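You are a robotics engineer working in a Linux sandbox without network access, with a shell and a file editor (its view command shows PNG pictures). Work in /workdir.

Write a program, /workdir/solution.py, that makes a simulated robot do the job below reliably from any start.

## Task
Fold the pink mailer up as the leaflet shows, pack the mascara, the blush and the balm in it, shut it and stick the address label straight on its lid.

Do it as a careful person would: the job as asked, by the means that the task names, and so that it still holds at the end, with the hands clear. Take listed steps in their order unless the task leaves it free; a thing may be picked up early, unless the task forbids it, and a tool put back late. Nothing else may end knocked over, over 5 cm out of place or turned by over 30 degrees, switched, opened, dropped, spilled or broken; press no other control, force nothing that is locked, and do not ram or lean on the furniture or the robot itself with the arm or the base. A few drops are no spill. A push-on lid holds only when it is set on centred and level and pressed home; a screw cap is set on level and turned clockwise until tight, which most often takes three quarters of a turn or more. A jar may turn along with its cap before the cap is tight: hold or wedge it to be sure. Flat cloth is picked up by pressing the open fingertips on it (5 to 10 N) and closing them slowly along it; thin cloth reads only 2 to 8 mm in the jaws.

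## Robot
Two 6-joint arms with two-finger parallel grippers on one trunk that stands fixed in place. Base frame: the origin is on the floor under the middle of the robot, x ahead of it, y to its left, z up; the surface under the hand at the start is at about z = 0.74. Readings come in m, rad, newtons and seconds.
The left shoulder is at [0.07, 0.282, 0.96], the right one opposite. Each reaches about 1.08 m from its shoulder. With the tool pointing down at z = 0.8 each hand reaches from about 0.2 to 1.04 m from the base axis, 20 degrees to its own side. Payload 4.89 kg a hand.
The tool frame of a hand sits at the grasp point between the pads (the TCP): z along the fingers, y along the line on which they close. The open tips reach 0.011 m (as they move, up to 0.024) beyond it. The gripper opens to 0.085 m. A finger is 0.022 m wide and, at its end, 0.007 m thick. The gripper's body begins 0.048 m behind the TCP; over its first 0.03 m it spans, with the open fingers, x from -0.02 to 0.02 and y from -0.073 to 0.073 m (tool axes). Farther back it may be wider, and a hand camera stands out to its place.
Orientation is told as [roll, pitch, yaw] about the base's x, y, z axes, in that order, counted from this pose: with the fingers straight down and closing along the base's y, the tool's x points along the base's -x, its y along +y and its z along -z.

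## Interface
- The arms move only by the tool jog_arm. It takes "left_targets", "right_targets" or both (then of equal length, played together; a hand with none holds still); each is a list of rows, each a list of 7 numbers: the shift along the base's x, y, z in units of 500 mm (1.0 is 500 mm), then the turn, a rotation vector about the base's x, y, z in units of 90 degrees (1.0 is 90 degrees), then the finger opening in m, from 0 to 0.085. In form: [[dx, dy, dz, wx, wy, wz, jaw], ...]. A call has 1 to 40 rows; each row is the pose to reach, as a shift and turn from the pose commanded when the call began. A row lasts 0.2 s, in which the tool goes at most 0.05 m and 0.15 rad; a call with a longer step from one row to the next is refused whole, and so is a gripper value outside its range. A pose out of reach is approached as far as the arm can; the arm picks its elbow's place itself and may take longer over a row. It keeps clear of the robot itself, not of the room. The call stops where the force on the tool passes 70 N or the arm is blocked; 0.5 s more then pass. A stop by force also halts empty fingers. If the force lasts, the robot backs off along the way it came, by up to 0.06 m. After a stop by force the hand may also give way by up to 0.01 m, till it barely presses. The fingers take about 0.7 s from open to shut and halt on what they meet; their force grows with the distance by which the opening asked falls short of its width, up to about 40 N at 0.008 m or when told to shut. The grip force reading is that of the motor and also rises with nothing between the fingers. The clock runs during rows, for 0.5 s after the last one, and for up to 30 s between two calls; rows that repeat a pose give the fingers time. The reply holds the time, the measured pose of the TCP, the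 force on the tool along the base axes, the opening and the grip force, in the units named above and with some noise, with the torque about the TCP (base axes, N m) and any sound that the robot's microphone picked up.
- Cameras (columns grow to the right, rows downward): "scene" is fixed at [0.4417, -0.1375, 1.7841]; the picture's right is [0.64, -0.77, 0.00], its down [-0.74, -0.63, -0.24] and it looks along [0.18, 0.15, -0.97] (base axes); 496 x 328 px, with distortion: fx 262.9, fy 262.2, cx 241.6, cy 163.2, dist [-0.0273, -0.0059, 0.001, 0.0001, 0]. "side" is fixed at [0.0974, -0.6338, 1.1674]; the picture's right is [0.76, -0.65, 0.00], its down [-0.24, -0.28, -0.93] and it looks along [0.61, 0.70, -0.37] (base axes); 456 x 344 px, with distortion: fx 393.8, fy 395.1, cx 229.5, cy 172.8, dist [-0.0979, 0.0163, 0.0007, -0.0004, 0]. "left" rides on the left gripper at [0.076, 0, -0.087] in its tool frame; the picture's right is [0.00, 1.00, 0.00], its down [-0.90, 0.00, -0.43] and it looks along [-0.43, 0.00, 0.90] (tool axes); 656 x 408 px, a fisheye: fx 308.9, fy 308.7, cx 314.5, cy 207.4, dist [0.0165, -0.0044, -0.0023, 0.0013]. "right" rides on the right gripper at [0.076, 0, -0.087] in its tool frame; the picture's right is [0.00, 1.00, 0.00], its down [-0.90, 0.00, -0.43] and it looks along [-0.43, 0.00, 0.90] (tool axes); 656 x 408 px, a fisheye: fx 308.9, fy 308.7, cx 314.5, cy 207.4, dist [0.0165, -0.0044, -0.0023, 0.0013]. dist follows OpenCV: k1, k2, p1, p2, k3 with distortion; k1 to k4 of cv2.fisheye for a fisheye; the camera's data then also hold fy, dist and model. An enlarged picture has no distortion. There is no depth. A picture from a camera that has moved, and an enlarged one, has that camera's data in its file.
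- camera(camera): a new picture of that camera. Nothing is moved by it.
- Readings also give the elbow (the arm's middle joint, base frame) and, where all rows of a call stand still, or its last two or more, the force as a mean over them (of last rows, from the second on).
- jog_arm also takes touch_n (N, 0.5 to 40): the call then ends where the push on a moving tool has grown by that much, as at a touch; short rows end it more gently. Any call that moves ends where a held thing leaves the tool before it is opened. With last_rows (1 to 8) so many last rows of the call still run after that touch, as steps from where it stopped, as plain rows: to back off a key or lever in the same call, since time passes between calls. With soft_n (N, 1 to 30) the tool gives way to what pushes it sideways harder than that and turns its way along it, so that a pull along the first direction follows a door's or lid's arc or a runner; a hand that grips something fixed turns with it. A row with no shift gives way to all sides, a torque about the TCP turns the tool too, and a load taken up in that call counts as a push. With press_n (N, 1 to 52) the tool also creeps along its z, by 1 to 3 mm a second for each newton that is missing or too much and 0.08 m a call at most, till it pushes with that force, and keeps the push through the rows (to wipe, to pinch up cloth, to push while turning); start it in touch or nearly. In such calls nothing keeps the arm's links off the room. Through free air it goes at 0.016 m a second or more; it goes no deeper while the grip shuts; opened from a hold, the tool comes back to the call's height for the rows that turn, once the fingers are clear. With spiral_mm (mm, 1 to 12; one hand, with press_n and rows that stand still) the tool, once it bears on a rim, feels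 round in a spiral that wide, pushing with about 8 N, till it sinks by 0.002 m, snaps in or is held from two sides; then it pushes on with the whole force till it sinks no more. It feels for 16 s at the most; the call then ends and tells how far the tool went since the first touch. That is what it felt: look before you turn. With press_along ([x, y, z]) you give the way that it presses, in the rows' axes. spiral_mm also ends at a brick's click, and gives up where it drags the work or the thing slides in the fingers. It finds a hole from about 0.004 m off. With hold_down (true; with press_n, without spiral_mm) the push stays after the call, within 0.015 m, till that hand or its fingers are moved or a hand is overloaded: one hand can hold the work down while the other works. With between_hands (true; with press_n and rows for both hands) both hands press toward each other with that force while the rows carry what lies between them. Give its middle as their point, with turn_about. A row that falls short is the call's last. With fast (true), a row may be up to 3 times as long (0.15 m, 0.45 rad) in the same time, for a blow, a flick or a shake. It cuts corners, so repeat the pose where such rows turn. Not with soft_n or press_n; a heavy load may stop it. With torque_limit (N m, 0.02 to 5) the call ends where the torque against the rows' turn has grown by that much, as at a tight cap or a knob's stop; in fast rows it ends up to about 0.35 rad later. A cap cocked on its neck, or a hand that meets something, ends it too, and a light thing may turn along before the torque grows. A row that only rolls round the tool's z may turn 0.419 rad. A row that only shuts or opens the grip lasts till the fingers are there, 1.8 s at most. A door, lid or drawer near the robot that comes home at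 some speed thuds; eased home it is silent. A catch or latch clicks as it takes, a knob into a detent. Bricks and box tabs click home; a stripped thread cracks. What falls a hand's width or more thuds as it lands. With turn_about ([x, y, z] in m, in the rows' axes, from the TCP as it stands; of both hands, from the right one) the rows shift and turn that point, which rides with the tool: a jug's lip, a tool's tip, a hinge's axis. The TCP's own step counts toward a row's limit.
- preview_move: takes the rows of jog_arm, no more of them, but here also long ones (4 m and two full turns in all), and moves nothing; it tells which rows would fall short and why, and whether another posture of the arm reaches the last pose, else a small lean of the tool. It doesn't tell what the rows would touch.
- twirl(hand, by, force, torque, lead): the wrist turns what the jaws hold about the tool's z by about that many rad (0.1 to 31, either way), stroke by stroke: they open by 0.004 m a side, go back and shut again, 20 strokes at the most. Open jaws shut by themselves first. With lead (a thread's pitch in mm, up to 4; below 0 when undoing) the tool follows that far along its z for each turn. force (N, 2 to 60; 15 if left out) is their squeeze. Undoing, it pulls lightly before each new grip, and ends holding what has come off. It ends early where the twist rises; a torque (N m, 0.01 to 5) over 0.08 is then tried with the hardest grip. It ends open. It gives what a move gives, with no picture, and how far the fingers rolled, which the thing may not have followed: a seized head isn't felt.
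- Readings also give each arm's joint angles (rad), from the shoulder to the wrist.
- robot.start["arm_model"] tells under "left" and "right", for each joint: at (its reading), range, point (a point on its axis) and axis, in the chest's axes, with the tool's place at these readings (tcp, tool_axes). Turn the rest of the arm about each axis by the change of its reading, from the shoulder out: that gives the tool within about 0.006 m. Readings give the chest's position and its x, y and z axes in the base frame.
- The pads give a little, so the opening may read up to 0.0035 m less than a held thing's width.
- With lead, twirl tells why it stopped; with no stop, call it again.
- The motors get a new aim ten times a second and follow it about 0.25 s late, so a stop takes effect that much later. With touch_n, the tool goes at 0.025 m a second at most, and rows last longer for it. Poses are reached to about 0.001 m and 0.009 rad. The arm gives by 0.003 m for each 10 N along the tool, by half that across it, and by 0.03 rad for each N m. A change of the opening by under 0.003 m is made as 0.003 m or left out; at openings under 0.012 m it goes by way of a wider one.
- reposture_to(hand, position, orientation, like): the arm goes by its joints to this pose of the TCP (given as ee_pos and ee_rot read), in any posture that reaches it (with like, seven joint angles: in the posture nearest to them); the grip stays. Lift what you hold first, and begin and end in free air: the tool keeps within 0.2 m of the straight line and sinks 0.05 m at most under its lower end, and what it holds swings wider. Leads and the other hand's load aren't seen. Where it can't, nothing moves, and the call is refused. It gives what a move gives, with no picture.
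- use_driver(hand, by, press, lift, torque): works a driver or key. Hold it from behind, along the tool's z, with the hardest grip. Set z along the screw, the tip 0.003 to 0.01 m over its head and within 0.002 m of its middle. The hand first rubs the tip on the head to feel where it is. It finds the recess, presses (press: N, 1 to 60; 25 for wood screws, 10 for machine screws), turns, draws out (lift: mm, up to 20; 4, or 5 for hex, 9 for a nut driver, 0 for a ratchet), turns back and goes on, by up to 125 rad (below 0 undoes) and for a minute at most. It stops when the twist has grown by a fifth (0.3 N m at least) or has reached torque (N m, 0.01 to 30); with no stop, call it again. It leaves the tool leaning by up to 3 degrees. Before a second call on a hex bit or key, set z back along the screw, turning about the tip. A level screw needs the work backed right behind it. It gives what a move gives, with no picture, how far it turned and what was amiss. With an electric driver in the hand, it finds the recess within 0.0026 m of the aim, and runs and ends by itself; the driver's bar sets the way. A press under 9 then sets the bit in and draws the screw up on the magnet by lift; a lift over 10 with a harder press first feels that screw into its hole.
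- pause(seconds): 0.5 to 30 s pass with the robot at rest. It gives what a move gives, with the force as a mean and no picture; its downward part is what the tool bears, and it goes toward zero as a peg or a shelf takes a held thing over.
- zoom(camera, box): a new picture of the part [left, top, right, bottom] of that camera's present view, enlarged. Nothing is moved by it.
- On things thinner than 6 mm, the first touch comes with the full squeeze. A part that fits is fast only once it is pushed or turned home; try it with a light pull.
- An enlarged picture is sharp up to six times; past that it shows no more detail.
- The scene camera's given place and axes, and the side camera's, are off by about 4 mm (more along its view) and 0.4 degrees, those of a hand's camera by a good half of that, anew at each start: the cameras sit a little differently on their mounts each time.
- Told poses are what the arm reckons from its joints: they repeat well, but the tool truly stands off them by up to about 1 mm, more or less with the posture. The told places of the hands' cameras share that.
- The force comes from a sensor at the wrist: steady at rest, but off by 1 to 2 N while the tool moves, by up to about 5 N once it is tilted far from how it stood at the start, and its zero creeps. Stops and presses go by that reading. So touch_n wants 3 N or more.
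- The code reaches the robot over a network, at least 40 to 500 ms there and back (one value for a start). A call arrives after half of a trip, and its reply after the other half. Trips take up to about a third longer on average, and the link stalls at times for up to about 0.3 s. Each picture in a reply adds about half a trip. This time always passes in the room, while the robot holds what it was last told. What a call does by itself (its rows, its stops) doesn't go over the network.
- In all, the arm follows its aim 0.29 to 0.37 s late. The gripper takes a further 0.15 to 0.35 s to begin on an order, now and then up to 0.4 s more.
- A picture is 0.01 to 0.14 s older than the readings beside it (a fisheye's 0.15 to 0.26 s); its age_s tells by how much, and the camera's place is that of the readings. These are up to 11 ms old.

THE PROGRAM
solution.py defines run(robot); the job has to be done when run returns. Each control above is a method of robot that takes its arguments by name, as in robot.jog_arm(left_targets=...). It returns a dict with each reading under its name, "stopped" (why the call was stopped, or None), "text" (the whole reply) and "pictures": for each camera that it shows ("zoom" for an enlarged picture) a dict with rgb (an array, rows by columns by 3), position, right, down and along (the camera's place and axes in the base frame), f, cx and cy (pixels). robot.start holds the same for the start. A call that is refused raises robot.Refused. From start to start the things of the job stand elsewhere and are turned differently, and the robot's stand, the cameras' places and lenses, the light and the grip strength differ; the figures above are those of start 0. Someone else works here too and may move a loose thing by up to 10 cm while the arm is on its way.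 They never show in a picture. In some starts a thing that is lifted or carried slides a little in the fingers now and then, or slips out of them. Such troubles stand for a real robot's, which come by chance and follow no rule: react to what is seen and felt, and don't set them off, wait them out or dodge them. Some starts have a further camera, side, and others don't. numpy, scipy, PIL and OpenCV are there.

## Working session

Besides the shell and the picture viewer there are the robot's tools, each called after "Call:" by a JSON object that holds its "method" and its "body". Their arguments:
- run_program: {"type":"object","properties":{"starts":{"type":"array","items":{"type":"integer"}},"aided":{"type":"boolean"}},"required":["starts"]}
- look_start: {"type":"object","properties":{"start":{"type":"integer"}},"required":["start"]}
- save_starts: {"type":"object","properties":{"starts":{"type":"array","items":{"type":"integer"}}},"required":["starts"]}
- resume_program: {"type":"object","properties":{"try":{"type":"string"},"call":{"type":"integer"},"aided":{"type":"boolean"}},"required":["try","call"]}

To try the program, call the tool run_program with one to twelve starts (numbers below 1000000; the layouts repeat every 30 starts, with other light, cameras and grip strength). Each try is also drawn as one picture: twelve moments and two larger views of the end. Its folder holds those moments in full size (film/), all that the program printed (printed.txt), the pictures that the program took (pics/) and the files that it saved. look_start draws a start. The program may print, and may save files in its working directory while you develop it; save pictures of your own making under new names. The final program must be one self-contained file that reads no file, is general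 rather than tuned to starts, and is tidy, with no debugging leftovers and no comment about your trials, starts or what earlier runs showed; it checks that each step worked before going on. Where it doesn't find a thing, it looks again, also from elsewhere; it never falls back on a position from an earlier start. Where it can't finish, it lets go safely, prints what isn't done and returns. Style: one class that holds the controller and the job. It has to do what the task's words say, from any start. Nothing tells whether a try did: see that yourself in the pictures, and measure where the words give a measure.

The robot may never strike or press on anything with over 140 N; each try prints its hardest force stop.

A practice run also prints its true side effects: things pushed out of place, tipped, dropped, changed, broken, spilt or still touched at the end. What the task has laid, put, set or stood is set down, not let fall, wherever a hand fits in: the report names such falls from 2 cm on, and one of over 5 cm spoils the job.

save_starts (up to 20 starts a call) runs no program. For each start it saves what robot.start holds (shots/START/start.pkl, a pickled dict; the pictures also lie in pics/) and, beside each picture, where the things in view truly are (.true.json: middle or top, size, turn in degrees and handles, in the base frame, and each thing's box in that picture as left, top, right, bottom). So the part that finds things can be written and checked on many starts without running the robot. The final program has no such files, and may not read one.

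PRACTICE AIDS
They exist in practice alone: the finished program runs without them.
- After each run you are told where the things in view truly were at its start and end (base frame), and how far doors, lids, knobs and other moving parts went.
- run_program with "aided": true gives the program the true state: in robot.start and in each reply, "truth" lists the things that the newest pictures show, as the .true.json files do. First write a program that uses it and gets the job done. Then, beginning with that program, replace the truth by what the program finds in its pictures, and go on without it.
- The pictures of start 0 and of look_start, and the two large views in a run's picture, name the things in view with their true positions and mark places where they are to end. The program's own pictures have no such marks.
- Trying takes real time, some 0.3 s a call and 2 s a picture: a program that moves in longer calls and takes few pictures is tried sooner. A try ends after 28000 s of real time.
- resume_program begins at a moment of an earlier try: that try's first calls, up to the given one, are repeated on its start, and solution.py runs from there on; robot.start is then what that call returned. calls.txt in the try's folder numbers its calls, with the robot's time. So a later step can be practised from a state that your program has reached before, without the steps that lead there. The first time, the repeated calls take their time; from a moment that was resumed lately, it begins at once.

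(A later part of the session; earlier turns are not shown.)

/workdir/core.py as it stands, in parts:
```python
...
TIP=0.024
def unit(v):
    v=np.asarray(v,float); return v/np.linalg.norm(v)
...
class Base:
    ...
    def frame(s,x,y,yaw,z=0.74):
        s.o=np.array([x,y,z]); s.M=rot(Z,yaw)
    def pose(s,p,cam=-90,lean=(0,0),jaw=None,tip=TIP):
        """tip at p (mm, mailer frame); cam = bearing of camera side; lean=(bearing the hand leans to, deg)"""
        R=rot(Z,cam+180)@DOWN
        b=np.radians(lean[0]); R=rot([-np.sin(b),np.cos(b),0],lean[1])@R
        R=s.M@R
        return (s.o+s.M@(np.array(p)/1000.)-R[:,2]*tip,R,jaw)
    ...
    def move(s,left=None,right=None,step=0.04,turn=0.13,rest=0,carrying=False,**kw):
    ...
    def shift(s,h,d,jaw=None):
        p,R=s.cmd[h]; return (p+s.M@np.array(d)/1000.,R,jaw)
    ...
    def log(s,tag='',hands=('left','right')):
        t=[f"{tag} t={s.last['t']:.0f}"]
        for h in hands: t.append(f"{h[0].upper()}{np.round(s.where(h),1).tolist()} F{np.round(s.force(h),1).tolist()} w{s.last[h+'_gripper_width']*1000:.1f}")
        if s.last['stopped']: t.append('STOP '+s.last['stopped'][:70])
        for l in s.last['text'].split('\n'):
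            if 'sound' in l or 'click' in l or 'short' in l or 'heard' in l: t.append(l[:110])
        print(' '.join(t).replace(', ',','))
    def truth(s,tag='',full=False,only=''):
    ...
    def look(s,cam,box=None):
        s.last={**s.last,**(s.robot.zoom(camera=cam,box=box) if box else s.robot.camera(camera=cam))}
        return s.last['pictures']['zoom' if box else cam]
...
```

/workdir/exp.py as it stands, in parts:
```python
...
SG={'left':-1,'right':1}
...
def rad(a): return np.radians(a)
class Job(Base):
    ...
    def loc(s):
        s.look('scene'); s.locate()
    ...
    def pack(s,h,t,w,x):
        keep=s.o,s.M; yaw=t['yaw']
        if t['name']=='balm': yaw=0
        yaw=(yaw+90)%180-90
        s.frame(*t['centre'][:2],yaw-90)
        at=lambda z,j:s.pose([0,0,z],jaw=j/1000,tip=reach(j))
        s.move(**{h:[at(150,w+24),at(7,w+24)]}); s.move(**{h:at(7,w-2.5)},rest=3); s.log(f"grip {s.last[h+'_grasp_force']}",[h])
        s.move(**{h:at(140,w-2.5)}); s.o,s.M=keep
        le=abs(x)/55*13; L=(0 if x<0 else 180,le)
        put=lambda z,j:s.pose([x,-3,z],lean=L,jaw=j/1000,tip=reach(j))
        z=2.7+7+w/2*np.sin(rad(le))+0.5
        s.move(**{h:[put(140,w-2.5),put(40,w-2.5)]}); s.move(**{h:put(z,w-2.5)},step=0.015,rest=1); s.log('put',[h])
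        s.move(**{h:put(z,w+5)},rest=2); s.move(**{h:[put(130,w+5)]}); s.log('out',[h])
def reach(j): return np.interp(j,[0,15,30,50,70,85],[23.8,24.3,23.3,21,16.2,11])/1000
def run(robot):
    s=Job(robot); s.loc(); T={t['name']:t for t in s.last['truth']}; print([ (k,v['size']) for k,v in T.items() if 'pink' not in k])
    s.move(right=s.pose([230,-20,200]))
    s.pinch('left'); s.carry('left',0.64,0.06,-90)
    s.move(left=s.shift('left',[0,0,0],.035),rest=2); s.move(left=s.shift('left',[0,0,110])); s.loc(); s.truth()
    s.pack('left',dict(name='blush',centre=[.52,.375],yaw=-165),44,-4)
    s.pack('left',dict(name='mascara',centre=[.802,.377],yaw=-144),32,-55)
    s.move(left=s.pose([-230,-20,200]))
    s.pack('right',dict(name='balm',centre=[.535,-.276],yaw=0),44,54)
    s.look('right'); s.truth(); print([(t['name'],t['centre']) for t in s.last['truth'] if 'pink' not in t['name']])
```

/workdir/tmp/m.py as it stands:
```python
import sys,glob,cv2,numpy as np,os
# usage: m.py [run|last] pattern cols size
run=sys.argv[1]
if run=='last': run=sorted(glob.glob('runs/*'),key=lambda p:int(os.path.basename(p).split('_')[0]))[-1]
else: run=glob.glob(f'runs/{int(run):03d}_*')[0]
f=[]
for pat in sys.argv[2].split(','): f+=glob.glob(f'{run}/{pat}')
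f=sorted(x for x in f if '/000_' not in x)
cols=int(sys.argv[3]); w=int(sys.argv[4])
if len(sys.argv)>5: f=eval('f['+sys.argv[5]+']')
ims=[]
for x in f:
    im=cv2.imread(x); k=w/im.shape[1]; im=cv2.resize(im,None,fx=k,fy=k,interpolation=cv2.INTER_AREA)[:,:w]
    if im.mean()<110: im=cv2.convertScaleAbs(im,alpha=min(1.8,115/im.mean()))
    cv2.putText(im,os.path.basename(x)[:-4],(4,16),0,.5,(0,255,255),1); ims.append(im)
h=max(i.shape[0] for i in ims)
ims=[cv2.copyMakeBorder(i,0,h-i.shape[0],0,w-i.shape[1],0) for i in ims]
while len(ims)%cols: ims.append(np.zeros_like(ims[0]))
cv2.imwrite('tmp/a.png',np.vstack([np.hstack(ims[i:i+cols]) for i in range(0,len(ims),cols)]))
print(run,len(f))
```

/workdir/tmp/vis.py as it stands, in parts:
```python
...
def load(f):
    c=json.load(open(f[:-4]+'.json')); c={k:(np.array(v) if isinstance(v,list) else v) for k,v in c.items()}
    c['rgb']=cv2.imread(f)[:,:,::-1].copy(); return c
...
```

View /workdir/tmp/a.png

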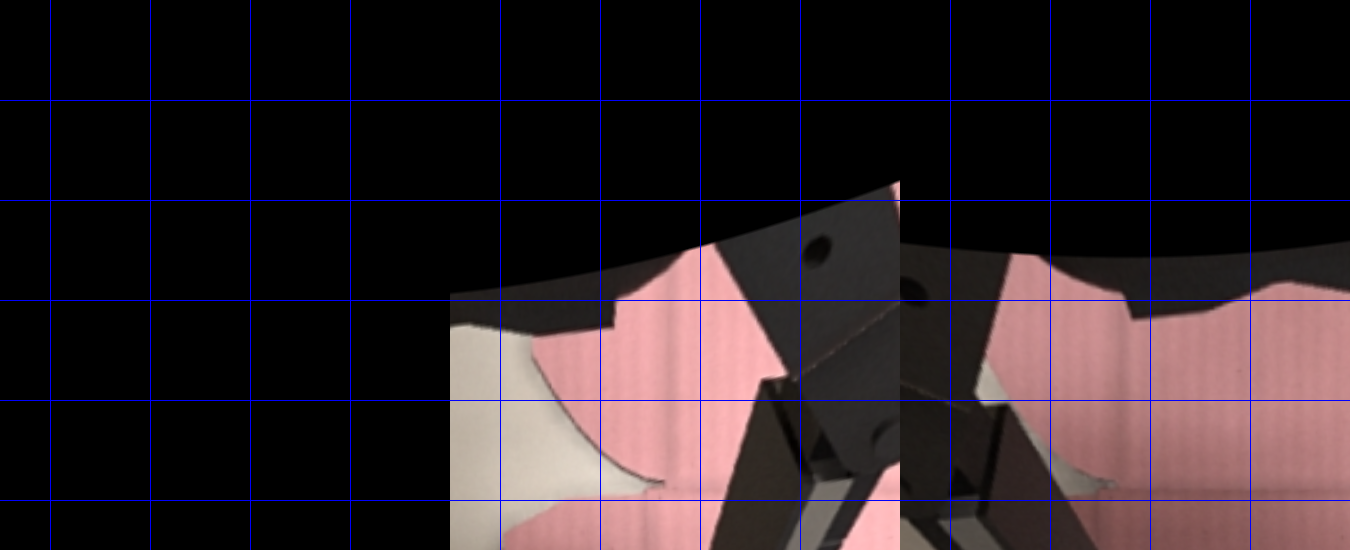

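```bash
cd /workdir && cat > tmp/arm.py <<'EOF'
import pickle,numpy as np
from scipy.spatial.transform import Rotation as Rot
from scipy.optimize import least_squares
class Arm:
    def __init__(s,start,h):
        s.m=start['arm_model'][h]; s.c=np.array(start['chest position']); s.q0=np.array(start[h+'_joint angles'])
if __name__=='__main__':
    S=pickle.load(open('shots/0/start.pkl','rb'))
    print(S.keys())
    import json
    for h in('left','right'): print(h,json.dumps(S['arm_model'][h],default=lambda a:np.round(a,3).tolist()))
    for i in range(0,30,3):
        S=pickle.load(open(f'shots/{i}/start.pkl','rb')); print(i,S['chest position'],S['left_ee_pos'],S['right_ee_pos'],S['left_joint angles'],S['arm_model']['left']['joints'][0]['point'] if 'joints' in S['arm_model']['left'] else '')
EOF
python3 tmp/arm.py
```

```text
dict_keys(['stopped', 'text', 't', 'left_ee_pos', 'left_ee_rot', 'left_wrist_force', 'left_ft_torque', 'left_gripper_width', 'left_grasp_force', 'left_joint angles', 'left_elbow', 'right_ee_pos', 'right_ee_rot', 'right_wrist_force', 'right_ft_torque', 'right_gripper_width', 'right_grasp_force', 'right_joint angles', 'right_elbow', 'chest position', 'chest axes', 'pictures', 'arm_model'])
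left {"at": [-0.07121, 0.33039, 0.0, 1.50325, 1.83364, 1.57045, -0.07069], "range": [[-2.96706, 2.96706], [-1.65806, 1.95477], [0.0, 0.0], [0.03491, 2.86234], [-1.15192, 4.76475], [-2.96706, 2.96706], [-3.05433, 3.05433]], "point": [[0.06, 0.42, 0.0], [0.0698, 0.2824, 0.0], [0.0698, 0.2824, 0.0], [0.1981, 0.4228, 0.402], [0.5756, 0.4498, 0.3001], [0.5847, 0.3231, 0.3001], [0.6844, 0.3302, 0.2001]], "axis": [[0.0, 0.0, -1.0], [-0.0712, 0.9975, 0.0], [0.0, 0.0, 0.0], [-0.0712, 0.9975, 0.0], [0.0712, -0.9975, 0.0], [0.9975, 0.0712, -0.0001], [0.0, 0.0004, 1.0]], "slides": [false, false, false, false, false, false, false], "tcp": [0.6844, 0.3301, 0.0581], "tool_axes": [[-1.0, -0.0006, 0.0], [-0.0006, 1.0, -0.0004], [0.0, -0.0004, -1.0]]}
right {"at": [0.26564, 0.31398, 0.0, 1.46154, 1.775, 1.57149, 0.26477], "range": [[-2.96706, 2.96706], [-1.65806, 1.95477], [0.0, 0.0], [0.03491, 2.86234], [-1.15192, 4.76475], [-2.96706, 2.96706], [-3.05433, 3.05433]], "point": [[0.06, -0.42, 0.0], [0.0238, -0.2868, 0.0], [0.0238, -0.2868, 0.0], [0.1848, -0.3788, 0.4042], [0.5552, -0.278, 0.3246], [0.5218, -0.1554, 0.3246], [0.6183, -0.1293, 0.2245]], "axis": [[0.0, 0.0, 1.0], [-0.2626, 0.9649, 0.0], [0.0, 0.0, 0.0], [-0.2626, 0.9649, 0.0], [0.2626, -0.9649, 0.0], [-0.9649, -0.2626, 0.0004], [-0.0002, -0.0008, -1.0]], "slides": [false, false, false, false, false, false, false], "tcp": [0.6182, -0.1294, 0.0825], "tool_axes": [[-1.0, -0.0009, 0.0002], [-0.0009, 1.0, -0.0008], [-0.0002, -0.0008, -1.0]]}
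0 [-0.0002, -0.0, 0.9601] [0.6844, 0.3302, 1.0181] [0.6183, -0.1295, 1.0424] [-0.072, 0.33, 0.0, 1.503, 1.834, 1.571, -0.072] 
3 [0.0002, -0.0001, 0.9599] [0.6522, 0.3815, 1.0526] [0.6214, -0.2158, 1.0217] [-0.162, 0.223, 0.0, 1.553, 1.778, 1.571, -0.164] 
6 [-0.0001, -0.0001, 0.96] [0.5477, 0.2924, 0.9805] [0.5423, -0.1427, 1.0774] [-0.012, 0.068, 0.0, 1.927, 1.995, 1.571, -0.014] 
9 [0.0001, -0.0002, 0.9601] [0.6615, 0.3452, 1.021] [0.5342, -0.168, 1.0828] [-0.099, 0.271, 0.0, 1.576, 1.847, 1.571, -0.099] 
12 [-0.0001, 0.0, 0.9598] [0.7072, 0.3836, 1.0163] [0.6461, -0.1204, 1.0269] [-0.152, 0.372, 0.0, 1.45, 1.822, 1.571, -0.152] 
15 [-0.0, -0.0, 0.9598] [0.5968, 0.2363, 1.0593] [0.631, -0.2329, 0.9876] [0.091, 0.159, 0.0, 1.614, 1.773, 1.571, 0.091] 
18 [-0.0002, -0.0001, 0.96] [0.5894, 0.1909, 1.0696] [0.6623, -0.2143, 1.0548] [0.175, 0.176, 0.0, 1.564, 1.742, 1.571, 0.175] 
21 [0.0001, -0.0002, 0.9602] [0.6659, 0.3091, 1.0661] [0.5891, -0.1601, 1.0349] [-0.038, 0.272, 0.0, 1.456, 1.728, 1.569, -0.038] 
24 [-0.0, -0.0, 0.9602] [0.5788, 0.2355, 1.0055] [0.6316, -0.2253, 1.0295] [0.096, 0.154, 0.0, 1.761, 1.915, 1.571, 0.096] 
27 [0.0, 0.0001, 0.9601] [0.6769, 0.2392, 1.0539] [0.7, -0.2499, 1.013] [0.075, 0.34, 0.0, 1.396, 1.738, 1.571, 0.075] 
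```

```bash
cd /workdir && python3 - <<'EOF'
s=open('exp.py').read()
s=s[:s.index('def run(robot)')]
open('exp.py','w').write(s)
EOF
cat > exp2.py <<'EOF'
def E(g): return np.array([0,-np.sin(rad(g)),np.cos(rad(g))])
HINGE=np.array([0,61.5,64.7])
class Job2(Job):
    def axes(s,p,back,side,jaw=None,tip=TIP):
        """tip at p, wrist toward back, camera toward side"""
        z=-unit(back); x=unit(side-z*(side@z)); R=s.M@np.stack([x,np.cross(z,x),z],1)
        return (s.o+s.M@(np.array(p)/1000.)-R[:,2]*tip,R,jaw)
    def tuck(s,h):
        sx=SG[h]
        at=lambda g,t,r=27,j=None:s.axes(HINGE+119*E(g)+r*E(g+t)+sx*45*X,E(g+t),sx*X,j)
        s.move(**{h:[s.pose([sx*200,0,290],cam=-90+sx*45),at(0,0,90,.06),at(0,0,27,.06)]}); s.move(**{h:at(0,0,27,0)},rest=2); s.log('pinched'); s.truth(only='lid tuck')
        for a,b in((0,.4),(.4,.8),(.8,1)):
            s.move(**{h:[at(-55*t,128*t) for t in np.linspace(a,b,5)[1:]]},step=.012); s.log(b); s.truth(only='lid tuck')
        s.look('side',[100,40,340,230])
        s.move(**{h:[at(-55+28*t,128-62*t) for t in np.linspace(0,1,6)[1:]]},step=.015); s.log('back'); s.truth(only='lid tuck')
        s.move(**{h:at(-27,66,27,.03)},rest=2); s.move(**{h:[at(-27,66,85),s.pose([sx*200,0,260],cam=-90+sx*45)]}); s.truth(only='lid tuck')
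    def pack(s,h,t,w,x):
        keep=s.o,s.M; yaw=t['yaw']; sx=SG[h]
        via=s.pose([sx*190,-40,150])
        if t['name']=='balm': yaw=0
        yaw=(yaw+90)%180-90
        s.frame(*t['centre'][:2],yaw-90)
        at=lambda z,j:s.pose([0,0,z],jaw=j/1000,tip=reach(j))
        s.move(**{h:[via,at(150,w+24),at(7,w+24)]}); s.move(**{h:at(7,w-2.5)},rest=3); s.log(f"grip {s.last[h+'_grasp_force']}",[h])
        s.move(**{h:at(140,w-2.5)}); s.o,s.M=keep
        le=abs(x)/55*13; L=(0 if x<0 else 180,le)
        put=lambda z,j:s.pose([x,-3,z],lean=L,jaw=j/1000,tip=reach(j))
        z=2.7+7+w/2*np.sin(rad(le))+0.5
        s.move(**{h:[via,put(140,w-2.5),put(40,w-2.5)]}); s.move(**{h:put(z,w-2.5)},step=0.015,rest=1,touch_n=5); s.log('put',[h])
        s.move(**{h:put(z,w+5)},rest=2); s.move(**{h:[put(130,w+5),via]}); s.log('out',[h])
def run(robot):
    s=Job2(robot); s.loc(); s.jaw['left']=0
    s.tuck('right')
    s.move(left=s.shift('left',[0,0,0],.035),rest=2); s.move(left=s.shift('left',[0,0,110])); s.loc(); s.truth()
    s.pack('left',dict(name='blush',centre=[.52,.375],yaw=-165),44,-4)
    s.pack('left',dict(name='mascara',centre=[.802,.377],yaw=-144),32,-55)
    s.move(right=s.pose([190,-40,200]))
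    s.pack('right',dict(name='balm',centre=[.535,-.276],yaw=0),44,54)
    s.look('scene',[150,90,300,210]); s.truth(); print([(t['name'],t['centre']) for t in s.last['truth'] if 'pink' not in t['name']])
EOF
cat core.py exp.py exp2.py > solution.py
```

```text
(no output)
```

Call:
{"method": "resume_program", "body": {"try": "046_start0", "call": 130, "aided": true}}

```text
start 0: the program ran to its end; ended at 350 s after 36 calls; force stops 0; side effects: none; picture: runs/047_start0/film.png
truly, at the start (base frame, m): pink mailer middle [0.607, 0.121, 0.741], turned -96.0 degrees; mascara middle [0.802, 0.377, 0.749], turned -144.0 degrees; pink mailer inside top [0.611, 0.12, 0.743], turned -96.0 degrees; blush middle [0.52, 0.375, 0.748], turned -165.0 degrees; balm middle [0.535, -0.276, 0.748], turned 145.0 degrees; address label middle [0.731, -0.249, 0.815], turned -53.0 degrees; pink mailer left inner wall middle [0.629, 0.324, 0.741], turned to 0.0 degrees (shut 90.0, open 0.0); pink mailer left wall top middle [0.626, 0.29, 0.741], turned to 0.0 degrees (shut 90.0, open 0.0); pink mailer left back ear middle [0.712, 0.237, 0.741], turned to 0.0 degrees (shut 90.0, open 0.0); pink mailer left outer wall middle [0.622, 0.255, 0.741], turned to 0.0 degrees (shut 90.0, open 0.0); pink mailer right inner wall middle [0.585, -0.082, 0.741], turned to 0.0 degrees (shut 90.0, open 0.0); pink mailer right wall top middle [0.589, -0.048, 0.741], turned to 0.0 degrees (shut 90.0, open 0.0); label feeder middle [0.759, -0.229, 0.777], turned -53.0 degrees; pink mailer left lid wing middle [0.804, 0.215, 0.741], turned to 0.0 degrees (shut 90.0, open 0.0); pink mailer right outer wall middle [0.592, -0.013, 0.741], turned to 0.0 degrees (shut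 90.0, open 0.0); pink mailer left front ear middle [0.53, 0.257, 0.741], turned to -0.0 degrees (shut 90.0, open 0.0)
truly, at the end (base frame, m): pink mailer middle [0.641, 0.059, 0.741], turned -90.0 degrees; mascara middle [0.638, 0.115, 0.752], turned 179.0 degrees; pink mailer inside top [0.645, 0.059, 0.743], turned -90.0 degrees; blush middle [0.639, 0.058, 0.751], turned 179.0 degrees; balm middle [0.639, 0.003, 0.751], turned 145.0 degrees; address label middle [0.731, -0.249, 0.815], turned -53.0 degrees; pink mailer left wall top middle [0.641, 0.159, 0.805], turned to 82.3 degrees (shut 90.0, open 0.0); pink mailer right wall top middle [0.642, -0.041, 0.805], turned to 88.1 degrees (shut 90.0, open 0.0); pink mailer left lid wing middle [0.723, 0.174, 0.862], turned to 12.0 degrees (shut 90.0, open 0.0); pink mailer right lid wing middle [0.728, -0.056, 0.86], turned to 0.4 degrees (shut 90.0, open 0.0); pink mailer right front ear middle [0.607, -0.041, 0.772], turned to 89.5 degrees (shut 90.0, open 0.0); pink mailer left outer wall middle [0.641, 0.162, 0.773], turned to 89.6 degrees (shut 90.0, open 0.0); pink mailer right outer wall middle [0.642, -0.045, 0.773], turned to 89.6 degrees (shut 90.0, open 0.0); pink mailer left inner wall middle [0.641, 0.155, 0.774], turned to 97.0 degrees (shut 90.0, open 0.0); pink mailer right inner wall middle [0.642, -0.038, 0.774], turned to 91.2 degrees (shut 90.0, open 0.0); label feeder middle [0.759, -0.229, 0.777], turned -53.0 degrees
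truly, parts that move: pink mailer left inner wall turns from 90 (shut) to 0 (open) degrees: 0 at the start, 0 to 97.9 on the way, 97 at the end; pink mailer left wall top turns from 90 (shut) to 0 (open) degrees: 0 at the start, 0 to 82.5 on the way, 82.3 at the end; pink mailer left back ear turns from 90 (shut) to 0 (open) degrees: 0 at the start, 0 to 0 on the way, 0 at the end; pink mailer left outer wall turns from 90 (shut) to 0 (open) degrees: 0 at the start, 0 to 89.9 on the way, 89.6 at the end; pink mailer right inner wall turns from 90 (shut) to 0 (open) degrees: 0 at the start, 0 to 91.2 on the way, 91.2 at the end; pink mailer right wall top turns from 90 (shut) to 0 (open) degrees: 0 at the start, 0 to 88.2 on the way, 88.1 at the end; pink mailer left lid wing turns from 90 (shut) to 0 (open) degrees: 0 at the start, 0 to 12 on the way, 12 at the end; pink mailer right outer wall turns from 90 (shut) to 0 (open) degrees: 0 at the start, 0 to 89.6 on the way, 89.6 at the end
pinched t=288 L[-100.5,-1.0,37.6] F[-0.5,-0.5,0.2] w9.7 R[44.9,60.6,210.5] F[0.4,-0.1,0.2] w2.8
   M640,59,-90 LLwing=12 lid=1
0.4 t=289 L[-100.4,-0.4,37.7] F[0.7,2.6,-0.2] w9.7 R[44.2,91.3,201.9] F[0.2,-3.3,4.3] w3.2
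   M642,59,-89 Tflap=46 LLwing=12 lid=-13
0.8 t=291 L[-100.4,-1.0,37.6] F[1.2,0.5,-0.2] w9.7 R[45.1,120.6,168.7] F[-0.0,-0.2,4.8] w2.8
   M640,59,-90 Tflap=100 lid=-36 LLwing=12
1 t=293 L[-100.5,-1.3,37.6] F[0.7,-1.6,-0.3] w9.7 R[45.3,132.9,143.7] F[1.5,0.2,3.9] w2.8
   M640,59,-90 Tflap=127 lid=-51 LLwing=12
back t=295 L[-100.8,-0.9,37.5] F[-0.7,-0.9,0.1] w9.7 R[45.0,98.0,191.7] F[1.1,-0.0,0.2] w2.8
   M640,59,-90 Tflap=66 lid=-27 LLwing=12
   M640,59,-90 LLwing=12 lid=-24 Tflap=65
   M641,59,-90 LLwing=12 LWtop=82 LIwall=97 Tflap=65 LOwall=90 lid=-24 Bwall=90 Fwall=89 RWtop=88
grip 7.0 t=307 L[-0.4,0.4,5.1] F[-0.2,-0.4,-0.6] w43.5
put t=314 L[-4.4,-2.9,9.2] F[0.2,-0.1,0.2] w43.5
out t=318 L[-190.2,-40.3,150.0] F[0.1,0.1,-0.3] w49.1
grip 7.5 t=322 L[0.1,0.1,6.6] F[-0.4,0.2,-0.4] w31.6
put t=329 L[-55.2,-3.2,13.4] F[0.4,-0.1,0.8] w31.6
out t=333 L[-190.4,-40.4,150.4] F[0.2,0.2,-0.1] w37.2
grip 17.7 t=339 R[0.3,-0.3,4.8] F[0.4,-0.1,-0.2] w44.0
put t=346 R[53.5,-3.3,19.0] F[0.7,-1.2,1.3] w44.0 STOP stopped in row 3 (right hand): the force on the tool changed by as muc
out t=350 R[190.0,-39.8,150.1] F[-0.0,-0.1,-0.2] w48.9
   M641,59,-90 LWtop=82 RWtop=88 LLwing=12 RFear=90 LOwall=90 ROwall=90 LIwall=97 RIwall=91 Tflap=65
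[('mascara', [0.638, 0.115, 0.752]), ('blush', [0.639, 0.058, 0.751]), ('balm', [0.639, 0.003, 0.751]), ('address label', [0.731, -0.249, 0.815])]
```

```bash
cd /workdir && python3 - <<'EOF'
s=open('exp2.py').read()
s=s[:s.index('def run(robot)')]
s+='''    def wing(s,h,g,w,out=0,jaw=None,phi=35):
        sx=SG[h]; d=sx*X*np.cos(rad(w))+E(g+90)*np.sin(rad(w)); back=E(g)*np.cos(rad(phi))+d*np.sin(rad(phi))
        return s.axes(HINGE+sx*93*X+72*E(g)+33*d+out*back,back,d,jaw)
    def wings(s,g0=-24):
        both=lambda *a,**k:{h:s.wing(h,*a,**k) for h in SG}
        s.move(**{h:[s.pose([SG[h]*230,0,230],cam=-90+SG[h]*45),s.wing(h,g0,5,70,.05),s.wing(h,g0,5)] for h in SG})
        s.move(**both(g0,5,0,0),rest=2); s.log('pinched'); s.truth(only='lid tuck'); s.look('side',[100,40,340,230])
        for ws in ((20,35,50),(65,80,90,100)):
            s.move(**{h:[s.wing(h,g0,w) for w in ws] for h in SG}); s.log(ws[-1]); s.truth(only='lid tuck')
        s.look('side',[100,40,340,230])
        for gs in ((-15,-5,5,10),(15,20,25,30),(35,40,45)):
            s.move(**{h:[s.wing(h,g,100) for g in gs] for h in SG},step=.012); s.log(gs[-1]); s.truth(only='lid tuck')
        s.look('side'); print(s.last['left_joint angles'],s.last['right_joint angles'])
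        s.move(**both(45,97,0,.014),rest=3); s.log('open'); s.truth(only='lid tuck')
        s.move(**both(45,97,60)); s.log('out'); s.truth(only='lid tuck')
        s.move(**{h:s.pose([SG[h]*170,-100,220]) for h in SG}); s.truth(only='lid tuck'); s.look('side',[100,40,340,230])
        s.last=s.robot.pause(seconds=20); s.look('scene'); s.truth(only='lid tuck')
def run(robot):
    s=Job2(robot); s.loc(); s.wings()
'''
open('exp2.py','w').write(s)
EOF
cat core.py exp.py exp2.py > solution.py; tail -3 runs/047_start0/calls.txt
```

```text
164 347.8 s jog_arm
165 349.9 s jog_arm
166 350.0 s zoom
```

Call:
{"method": "resume_program", "body": {"try": "047_start0", "call": 166, "aided": true}}

```text
start 0: the program ran to its end; ended at 394 s after 17 calls; force stops 0; side effects: none; picture: runs/048_start0/film.png
truly, at the start (base frame, m): pink mailer middle [0.607, 0.121, 0.741], turned -96.0 degrees; mascara middle [0.802, 0.377, 0.749], turned -144.0 degrees; pink mailer inside top [0.611, 0.12, 0.743], turned -96.0 degrees; blush middle [0.52, 0.375, 0.748], turned -165.0 degrees; balm middle [0.535, -0.276, 0.748], turned 145.0 degrees; address label middle [0.731, -0.249, 0.815], turned -53.0 degrees; pink mailer left inner wall middle [0.629, 0.324, 0.741], turned to 0.0 degrees (shut 90.0, open 0.0); pink mailer left wall top middle [0.626, 0.29, 0.741], turned to 0.0 degrees (shut 90.0, open 0.0); pink mailer left back ear middle [0.712, 0.237, 0.741], turned to 0.0 degrees (shut 90.0, open 0.0); pink mailer left outer wall middle [0.622, 0.255, 0.741], turned to 0.0 degrees (shut 90.0, open 0.0); pink mailer right inner wall middle [0.585, -0.082, 0.741], turned to 0.0 degrees (shut 90.0, open 0.0); pink mailer right wall top middle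 [0.589, -0.048, 0.741], turned to 0.0 degrees (shut 90.0, open 0.0); label feeder middle [0.759, -0.229, 0.777], turned -53.0 degrees; pink mailer left lid wing middle [0.804, 0.215, 0.741], turned to 0.0 degrees (shut 90.0, open 0.0); pink mailer right outer wall middle [0.592, -0.013, 0.741], turned to 0.0 degrees (shut 90.0, open 0.0); pink mailer left front ear middle [0.53, 0.257, 0.741], turned to -0.0 degrees (shut 90.0, open 0.0)
truly, at the end (base frame, m): pink mailer middle [0.641, 0.06, 0.741], turned -90.0 degrees; mascara middle [0.637, 0.116, 0.752], turned 179.0 degrees; pink mailer inside top [0.645, 0.06, 0.743], turned -90.0 degrees; blush middle [0.638, 0.058, 0.751], turned 180.0 degrees; balm middle [0.634, 0.003, 0.751], turned 146.0 degrees; address label middle [0.731, -0.249, 0.815], turned -53.0 degrees; pink mailer right lid wing middle [0.666, -0.045, 0.858], turned to 57.0 degrees (shut 90.0, open 0.0); pink mailer left lid wing middle [0.667, 0.165, 0.858], turned to 56.3 degrees (shut 90.0, open 0.0); pink mailer tuck flap middle [0.643, 0.06, 0.925], turned to 64.9 degrees (shut 90.0, open 0.0); pink mailer left wall top middle [0.641, 0.16, 0.805], turned to 82.3 degrees (shut 90.0, open 0.0); pink mailer right wall top middle [0.641, -0.041, 0.805], turned to 88.1 degrees (shut 90.0, open 0.0); pink mailer right front ear middle [0.606, -0.041, 0.772], turned to 89.5 degrees (shut 90.0, open 0.0); pink mailer left front ear middle [0.606, 0.16, 0.772], turned to 89.5 degrees (shut 90.0, open 0.0); pink mailer right outer wall middle [0.641, -0.044, 0.773], turned to 89.6 degrees (shut 90.0, open 0.0); pink mailer left outer wall middle [0.641, 0.163, 0.773], turned to 89.6 degrees (shut 90.0, open 0.0); pink mailer left inner wall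 middle [0.641, 0.156, 0.774], turned to 97.0 degrees (shut 90.0, open 0.0)
truly, parts that move: pink mailer left inner wall turns from 90 (shut) to 0 (open) degrees: 0 at the start, 0 to 97.9 on the way, 97 at the end; pink mailer left wall top turns from 90 (shut) to 0 (open) degrees: 0 at the start, 0 to 82.5 on the way, 82.3 at the end; pink mailer left back ear turns from 90 (shut) to 0 (open) degrees: 0 at the start, 0 to 89.6 on the way, 89.5 at the end; pink mailer left outer wall turns from 90 (shut) to 0 (open) degrees: 0 at the start, 0 to 89.9 on the way, 89.6 at the end; pink mailer right inner wall turns from 90 (shut) to 0 (open) degrees: 0 at the start, 0 to 91.2 on the way, 91.2 at the end; pink mailer right wall top turns from 90 (shut) to 0 (open) degrees: 0 at the start, 0 to 88.1 on the way, 88.1 at the end; pink mailer left lid wing turns from 90 (shut) to 0 (open) degrees: 0 at the start, 0 to 99.6 on the way, 56.3 at the end; pink mailer right outer wall turns from 90 (shut) to 0 (open) degrees: 0 at the start, 0 to 89.6 on the way, 89.6 at the end
pinched t=356 L[-126.4,88.8,131.9] F[-1.0,0.9,-2.2] w3.2 R[125.7,87.9,131.1] F[-1.4,-0.2,1.9] w2.8
   M641,59,-90 RLwing=5 LLwing=5 lid=-24 Tflap=65
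50 t=359 L[-114.6,67.9,140.9] F[0.5,0.3,-1.1] w2.8 R[114.0,67.5,140.8] F[-1.3,0.5,0.1] w3.2
   M641,59,-90 RLwing=50 LLwing=49 Tflap=65 lid=-24
100 t=362 L[-86.7,61.1,144.2] F[4.1,-0.6,1.1] w3.2 R[86.2,60.4,144.1] F[-3.7,0.0,1.3] w3.2
   M642,59,-90 RLwing=99 LLwing=99 Tflap=65 lid=-24
10 t=364 L[-86.8,17.2,130.3] F[5.9,0.6,1.3] w3.2 R[86.3,16.3,130.0] F[-2.6,-0.5,-0.7] w3.2
   M643,59,-90 RLwing=99 LLwing=100 Tflap=65 lid=8
30 t=366 L[-87.0,-2.6,110.7] F[7.5,0.7,0.3] w3.2 R[85.9,-2.7,110.4] F[-2.4,-1.9,0.5] w3.2
   M644,59,-90 RLwing=99 LLwing=99
45 t=367 L[-86.3,-10.9,96.6] F[4.0,-0.3,4.4] w3.2 R[86.8,-9.9,102.8] F[0.2,-2.0,-4.3] w3.2 STOP stopped in row 3 (right hand): the arm was blocked (forearm on somethi
   M645,54,-90 tilt2 RLwing=100 LLwing=98
[0.45, 1.007, 0.0, 2.066, 4.398, 2.103, 0.253] [0.67, 1.025, 0.0, 1.827, 4.121, 2.318, 0.298]
open t=369 L[-86.2,-12.0,97.3] F[2.3,0.8,1.0] w14.0 R[86.4,-15.0,113.3] F[1.7,-2.6,-2.1] w14.0 STOP stopped in row 2 (right hand): the arm was blocked (forearm on somethi
   M641,60,-90 RLwing=57 LLwing=56
out t=370 L[-85.7,-71.5,103.7] F[2.5,1.2,0.9] w14.0 R[84.8,-71.6,103.3] F[2.2,-2.4,-1.8] w14.0
   M641,60,-90 RLwing=57
   M641,60,-90 RLwing=57 LLwing=56 Tflap=65
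   M641,60,-90 RLwing=57 LLwing=56 Tflap=65
```

```bash
cd /workdir
python3 tmp/m.py 48 'pics/*.png' 3 440
```

```text
runs/048_start0 7
```

View /workdir/tmp/a.png

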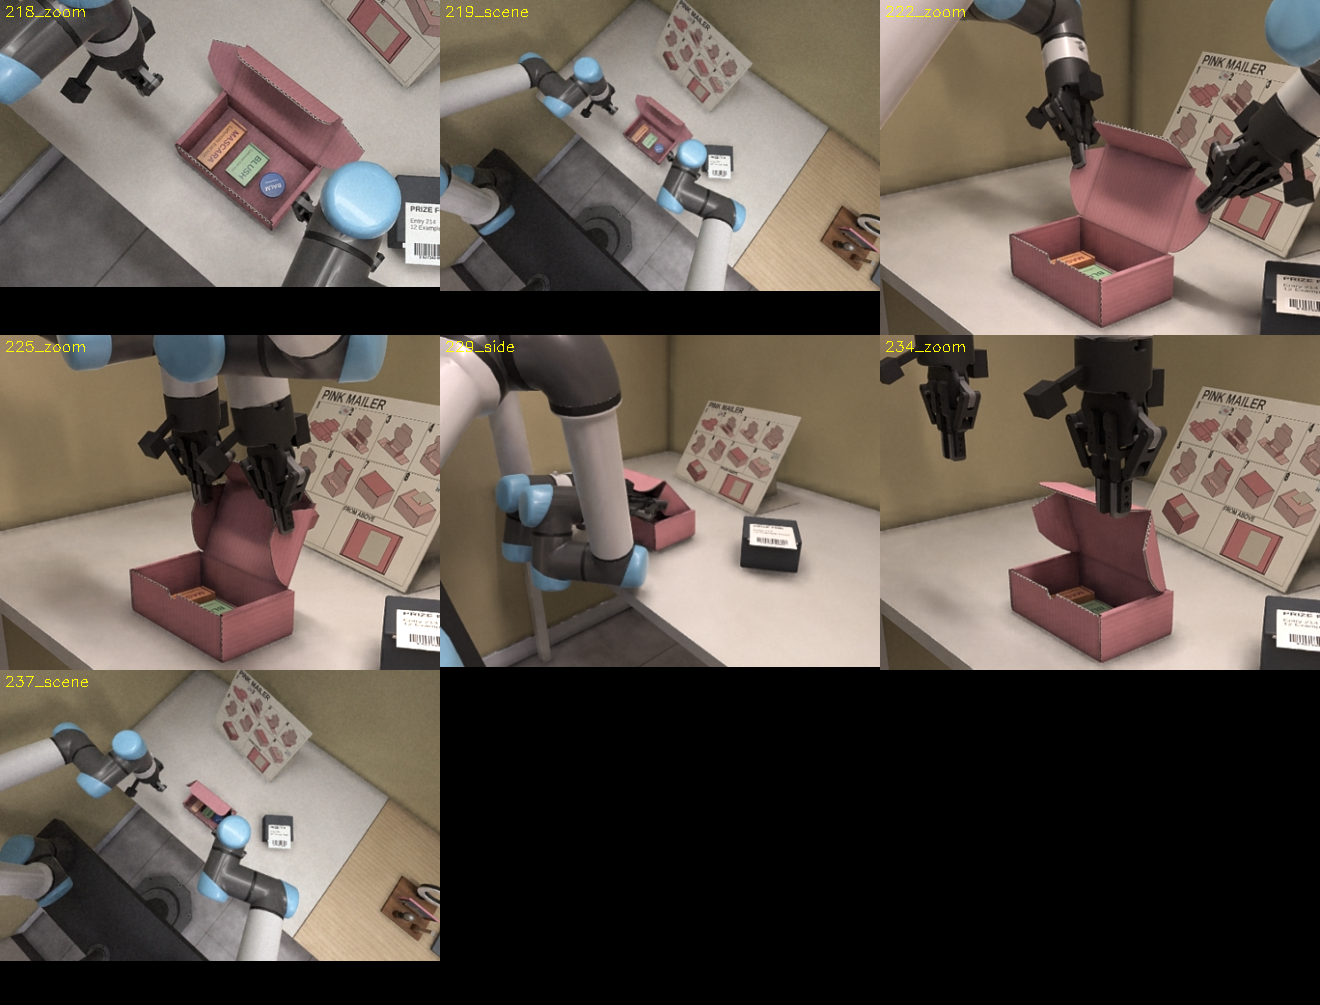

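```bash
cd /workdir && cat > tmp/arm.py <<'EOF'
import pickle,numpy as np
from scipy.spatial.transform import Rotation as Rot
from scipy.optimize import least_squares
S=pickle.load(open('/workdir/shots/0/start.pkl','rb'))
def fk(h,q):
    m=S['arm_model'][h]; R=np.eye(3); t=np.array(S['chest position']); pts=[]; axs=[]
    for i in range(7):
        p=np.array(m['point'][i]); a=np.array(m['axis'][i]); pts.append(R@p+t); axs.append(R@a)
        Q=Rot.from_rotvec(a*(q[i]-m['at'][i])).as_matrix(); t=t+R@(p-Q@p); R=R@Q
    return R@np.array(m['tcp'])+t,R@np.array(m['tool_axes']).T,np.array(pts),np.array(axs)
IDX=[0,1,3,4,5,6]
def ik(h,p,R,q0=None):
    m=S['arm_model'][h]; q=np.array(m['at'] if q0 is None else q0,float); rg=np.array(m['range'])[IDX]
    def res(x):
        q[IDX]=x; P,Q,_,_=fk(h,q); return np.r_[(P-p)*5,Rot.from_matrix(Q@R.T).as_rotvec()]
    r=least_squares(res,np.clip(q[IDX],rg[:,0]+1e-3,rg[:,1]-1e-3),bounds=(rg[:,0],rg[:,1])); q[IDX]=r.x
    return q,np.linalg.norm(r.fun)
if __name__=='__main__':
    np.set_printoptions(precision=3,suppress=True)
    for h,q in(('left',[0.45, 1.007, 0.0, 2.066, 4.398, 2.103, 0.253]),('right',[0.67, 1.025, 0.0, 1.827, 4.121, 2.318, 0.298])):
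        p,R,pts,axs=fk(h,q); print(h,p,np.degrees(np.arccos(-R[2,2]))); print(pts[3:])
EOF
python3 tmp/arm.py
```

```text
left [0.607 0.143 0.842] 77.89812574049817
[[0.38  0.257 1.187]
 [0.404 0.246 0.796]
 [0.349 0.131 0.796]
 [0.468 0.13  0.872]]
right [ 0.607 -0.025  0.848] 77.41026551782011
[[ 0.34  -0.189  1.181]
 [ 0.428 -0.119  0.805]
 [ 0.349 -0.02   0.805]
 [ 0.47  -0.011  0.879]]
```

```bash
cd /workdir && python3 - <<'EOF'
s=open('exp2.py').read()
s=s[:s.index('def run(robot)')]
s+='''    def vee(s,g,t,out=0,a=35,x=25,more=0):
        c=HINGE+119*E(g)+x*X; p1=c-a*E(g)-1.5*E(g+90); p2=c+a*E(g+t)-1.5*E(g+t+90); back=E(g+t/2-90)
        j=np.linalg.norm(p2-p1)+more
        return s.axes((p1+p2)/2+out*back+more/2*unit(p2-p1),back,X,j/1000,reach(j))
    def shut(s,G=37):
        s.move(**{h:[s.wing(h,g,100) for g in (33,G)] for h in SG},step=.012); s.log(G); s.truth(only='lid tuck')
        s.move(right=s.wing('right',G,96,0,.016),rest=2); s.log('open'); s.look('scene'); s.truth(only='lid tuck')
        s.move(right=[s.wing('right',G,96,45),s.pose([150,-70,200],lean=(-90,30)),s.pose([110,-30,250],cam=-45),s.vee(G,65,60),s.vee(G,65,0)]); s.log('vee'); s.look('side',[100,40,340,230]); s.truth(only='lid tuck')
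        s.move(left=s.wing('left',G,96,0,.016),rest=2); s.log('open'); s.truth(only='lid tuck')
        s.move(left=[s.wing('left',G,96,45),s.pose([-190,-80,170],lean=(-90,30))]); s.log('out'); s.look('side',[100,40,340,230]); s.truth(only='lid tuck')
        for gt in (((42,68),(47,74),(52,84)),((55,95),(57,105),(59,112)),((62,112),(65,112),(68,110))):
            s.move(right=[s.vee(g,t) for g,t in gt],step=.01); s.log(gt[-1],['right']); s.look('side',[100,80,300,250]); s.truth(only='lid tuck')
def run(robot):
    s=Job2(robot); s.frame(.641,.059,-90); s.shut()
'''
open('exp2.py','w').write(s)
EOF
cat core.py exp.py exp2.py > solution.py; tail -17 runs/048_start0/calls.txt | tr '\n' ';'
```

```text
167 350.1 s camera;168 354.1 s jog_arm;169 356.3 s jog_arm;170 356.4 s zoom;171 359.0 s jog_arm;172 361.7 s jog_arm;173 361.9 s zoom;174 364.0 s jog_arm;175 365.6 s jog_arm;176 367.1 s jog_arm;177 367.1 s camera;178 369.0 s jog_arm;179 370.1 s jog_arm;180 373.0 s jog_arm;181 373.2 s zoom;182 393.8 s pause;183 393.9 s camera;
```

Call:
{"method": "resume_program", "body": {"try": "048_start0", "call": 175, "aided": true}}

```text
start 0: the program ran to its end; ended at 384 s after 14 calls; force stops 0; side effects: gv box lid is still touched; gv box flap is still touched; picture: runs/049_start0/film.png
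truly, at the start (base frame, m): pink mailer middle [0.607, 0.121, 0.741], turned -96.0 degrees; mascara middle [0.802, 0.377, 0.749], turned -144.0 degrees; pink mailer inside top [0.611, 0.12, 0.743], turned -96.0 degrees; blush middle [0.52, 0.375, 0.748], turned -165.0 degrees; balm middle [0.535, -0.276, 0.748], turned 145.0 degrees; address label middle [0.731, -0.249, 0.815], turned -53.0 degrees; pink mailer left inner wall middle [0.629, 0.324, 0.741], turned to 0.0 degrees (shut 90.0, open 0.0); pink mailer left wall top middle [0.626, 0.29, 0.741], turned to 0.0 degrees (shut 90.0, open 0.0); pink mailer left back ear middle [0.712, 0.237, 0.741], turned to 0.0 degrees (shut 90.0, open 0.0); pink mailer left outer wall middle [0.622, 0.255, 0.741], turned to 0.0 degrees (shut 90.0, open 0.0); pink mailer right inner wall middle [0.585, -0.082, 0.741], turned to 0.0 degrees (shut 90.0, open 0.0); pink mailer right wall top middle [0.589, -0.048, 0.741], turned to 0.0 degrees (shut 90.0, open 0.0); label feeder middle [0.759, -0.229, 0.777], turned -53.0 degrees; pink mailer left lid wing middle [0.804, 0.215, 0.741], turned to 0.0 degrees (shut 90.0, open 0.0); pink mailer right outer wall middle [0.592, -0.013, 0.741], turned to 0.0 degrees (shut 90.0, open 0.0); pink mailer left front ear middle [0.53, 0.257, 0.741], turned to -0.0 degrees (shut 90.0, open 0.0)
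truly, at the end (base frame, m): pink mailer middle [0.641, 0.059, 0.741], turned -90.0 degrees; mascara middle [0.636, 0.116, 0.752], turned 179.0 degrees; pink mailer inside top [0.645, 0.059, 0.743], turned -90.0 degrees; blush middle [0.636, 0.058, 0.751], turned 179.0 degrees; balm middle [0.633, 0.001, 0.751], turned 146.0 degrees; address label middle [0.731, -0.249, 0.815], turned -53.0 degrees; pink mailer tuck flap middle [0.591, 0.059, 0.825], turned to 111.8 degrees (shut 90.0, open 0.0); pink mailer lid middle [0.646, 0.059, 0.829], turned to 64.9 degrees (shut 90.0, open 0.0); pink mailer front wall middle [0.579, 0.059, 0.773], turned to 89.4 degrees (shut 90.0, open 0.0); pink mailer right lid wing middle [0.636, -0.034, 0.808], turned to 88.4 degrees (shut 90.0, open 0.0); pink mailer right wall top middle [0.641, -0.042, 0.805], turned to 88.1 degrees (shut 90.0, open 0.0); pink mailer right front ear middle [0.606, -0.041, 0.772], turned to 89.5 degrees (shut 90.0, open 0.0); pink mailer right inner wall middle [0.641, -0.038, 0.774], turned to 91.2 degrees (shut 90.0, open 0.0); pink mailer right outer wall middle [0.641, -0.045, 0.773], turned to 89.6 degrees (shut 90.0, open 0.0); pink mailer back wall middle [0.702, 0.058, 0.773], turned to 91.2 degrees (shut 90.0, open 0.0); pink mailer left lid wing middle [0.637, 0.151, 0.808], turned to 88.4 degrees (shut 90.0, open 0.0)
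truly, parts that move: pink mailer left inner wall turns from 90 (shut) to 0 (open) degrees: 0 at the start, 0 to 97 on the way, 97 at the end; pink mailer left wall top turns from 90 (shut) to 0 (open) degrees: 0 at the start, 0 to 82.3 on the way, 82.3 at the end; pink mailer left back ear turns from 90 (shut) to 0 (open) degrees: 0 at the start, 0 to 0 on the way, 0 at the end; pink mailer left outer wall turns from 90 (shut) to 0 (open) degrees: 0 at the start, 0 to 89.6 on the way, 89.6 at the end; pink mailer right inner wall turns from 90 (shut) to 0 (open) degrees: 0 at the start, 0 to 91.2 on the way, 91.2 at the end; pink mailer right wall top turns from 90 (shut) to 0 (open) degrees: 0 at the start, 0 to 88.1 on the way, 88.1 at the end; pink mailer left lid wing turns from 90 (shut) to 0 (open) degrees: 0 at the start, 0 to 100.3 on the way, 88.4 at the end; pink mailer right outer wall turns from 90 (shut) to 0 (open) degrees: 0 at the start, 0 to 89.6 on the way, 89.6 at the end
37 t=367 L[-85.9,-7.2,102.9] F[9.7,1.0,-0.5] w3.2 R[86.9,-8.4,102.6] F[-4.9,-1.5,1.7] w3.2
   M644,58,-90 RLwing=99 LLwing=99 Tflap=65 lid=35
open t=368 L[-88.0,-7.6,103.6] F[2.3,0.3,2.3] w3.2 R[91.2,-8.0,102.4] F[1.7,-2.1,-2.5] w16.0
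   M644,61,-90 RLwing=86 LLwing=100 Tflap=65 lid=35
vee t=374 L[-88.1,-7.6,103.1] F[2.2,0.6,1.1] w2.8 R[26.0,-17.7,138.4] F[-0.2,0.2,3.3] w61.2
   M644,61,-90 Tflap=66 LLwing=100 lid=35 RLwing=86
open t=376 L[-90.4,-8.0,102.9] F[2.0,0.6,1.1] w16.0 R[26.1,-17.6,138.3] F[0.2,0.5,2.9] w61.2
   M643,60,-90 Tflap=66 LLwing=88 lid=35 RLwing=86
out t=378 L[-191.1,-80.2,170.8] F[1.4,0.5,0.1] w16.0 R[26.1,-17.8,138.3] F[-0.0,-0.2,2.8] w61.2
   M637,60,-87 Tflap=73 lid=33 RLwing=86 LLwing=86
(52,84) t=381 R[26.2,-30.0,113.3] F[0.6,0.1,3.0] w53.2
   M634,60,-89 Tflap=99 lid=45 RLwing=88 LLwing=88
(59,112) t=382 R[26.3,-28.0,99.4] F[0.9,-1.7,1.8] w42.4
   M639,59,-90 Tflap=115 lid=55 RLwing=88 LLwing=88
(68,110) t=384 R[26.5,-32.4,84.9] F[-0.2,-0.7,2.1] w43.3
   M641,59,-90 Tflap=112 lid=65 RLwing=88 LLwing=88
```

```bash
cd /workdir
python3 - <<'EOF'
s=open('exp2.py').read()
s=s[:s.index('def run(robot)')]
s+='''    def home(s):
        def one(g,j,le):
            p=HINGE+84*E(g)+25*X-1.5*E(g+90); back=E(le)
            return s.axes(p+j/2*E(le+90),back,X,j/1000,reach(j))
        s.move(right=s.vee(71,106),step=.01); s.truth(only='lid tuck')
        s.move(right=[one(72,55,25),one(74,64,12)],step=.01); s.log(74,['right']); s.truth(only='lid tuck')
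        for g in (80,86,89,91,93):
            s.move(right=one(g,64,0),step=.006); s.log(g,['right']); s.truth(only='lid tuck')
        s.look('side',[100,80,300,250])
        s.move(right=[s.shift('right',[0,0,40]),s.pose([190,-40,220])]); s.look('side',[100,80,300,250]); s.truth(only='lid tuck')
        s.last=s.robot.pause(seconds=20); s.look('scene'); s.truth(only='lid tuck')
def run(robot):
    s=Job2(robot); s.frame(.641,.059,-90); s.home()
    T={t['name']:t for t in s.last['truth']}; print(T.get('address label'),T.get('label feeder'))
    s.frame(.731,-.249,-53)
    s.move(right=s.pose([0,-110,170],cam=90-180,lean=(-90,35),jaw=.085)); s.look('right')
    s.move(right=s.pose([0,-130,110],cam=90-180,lean=(-90,55),jaw=.085)); s.look('right'); s.look('side',[300,140,456,280])
'''
open('exp2.py','w').write(s)
EOF
cat core.py exp.py exp2.py > solution.py; tail -1 runs/049_start0/calls.txt
```

```text
189 384.1 s zoom
```

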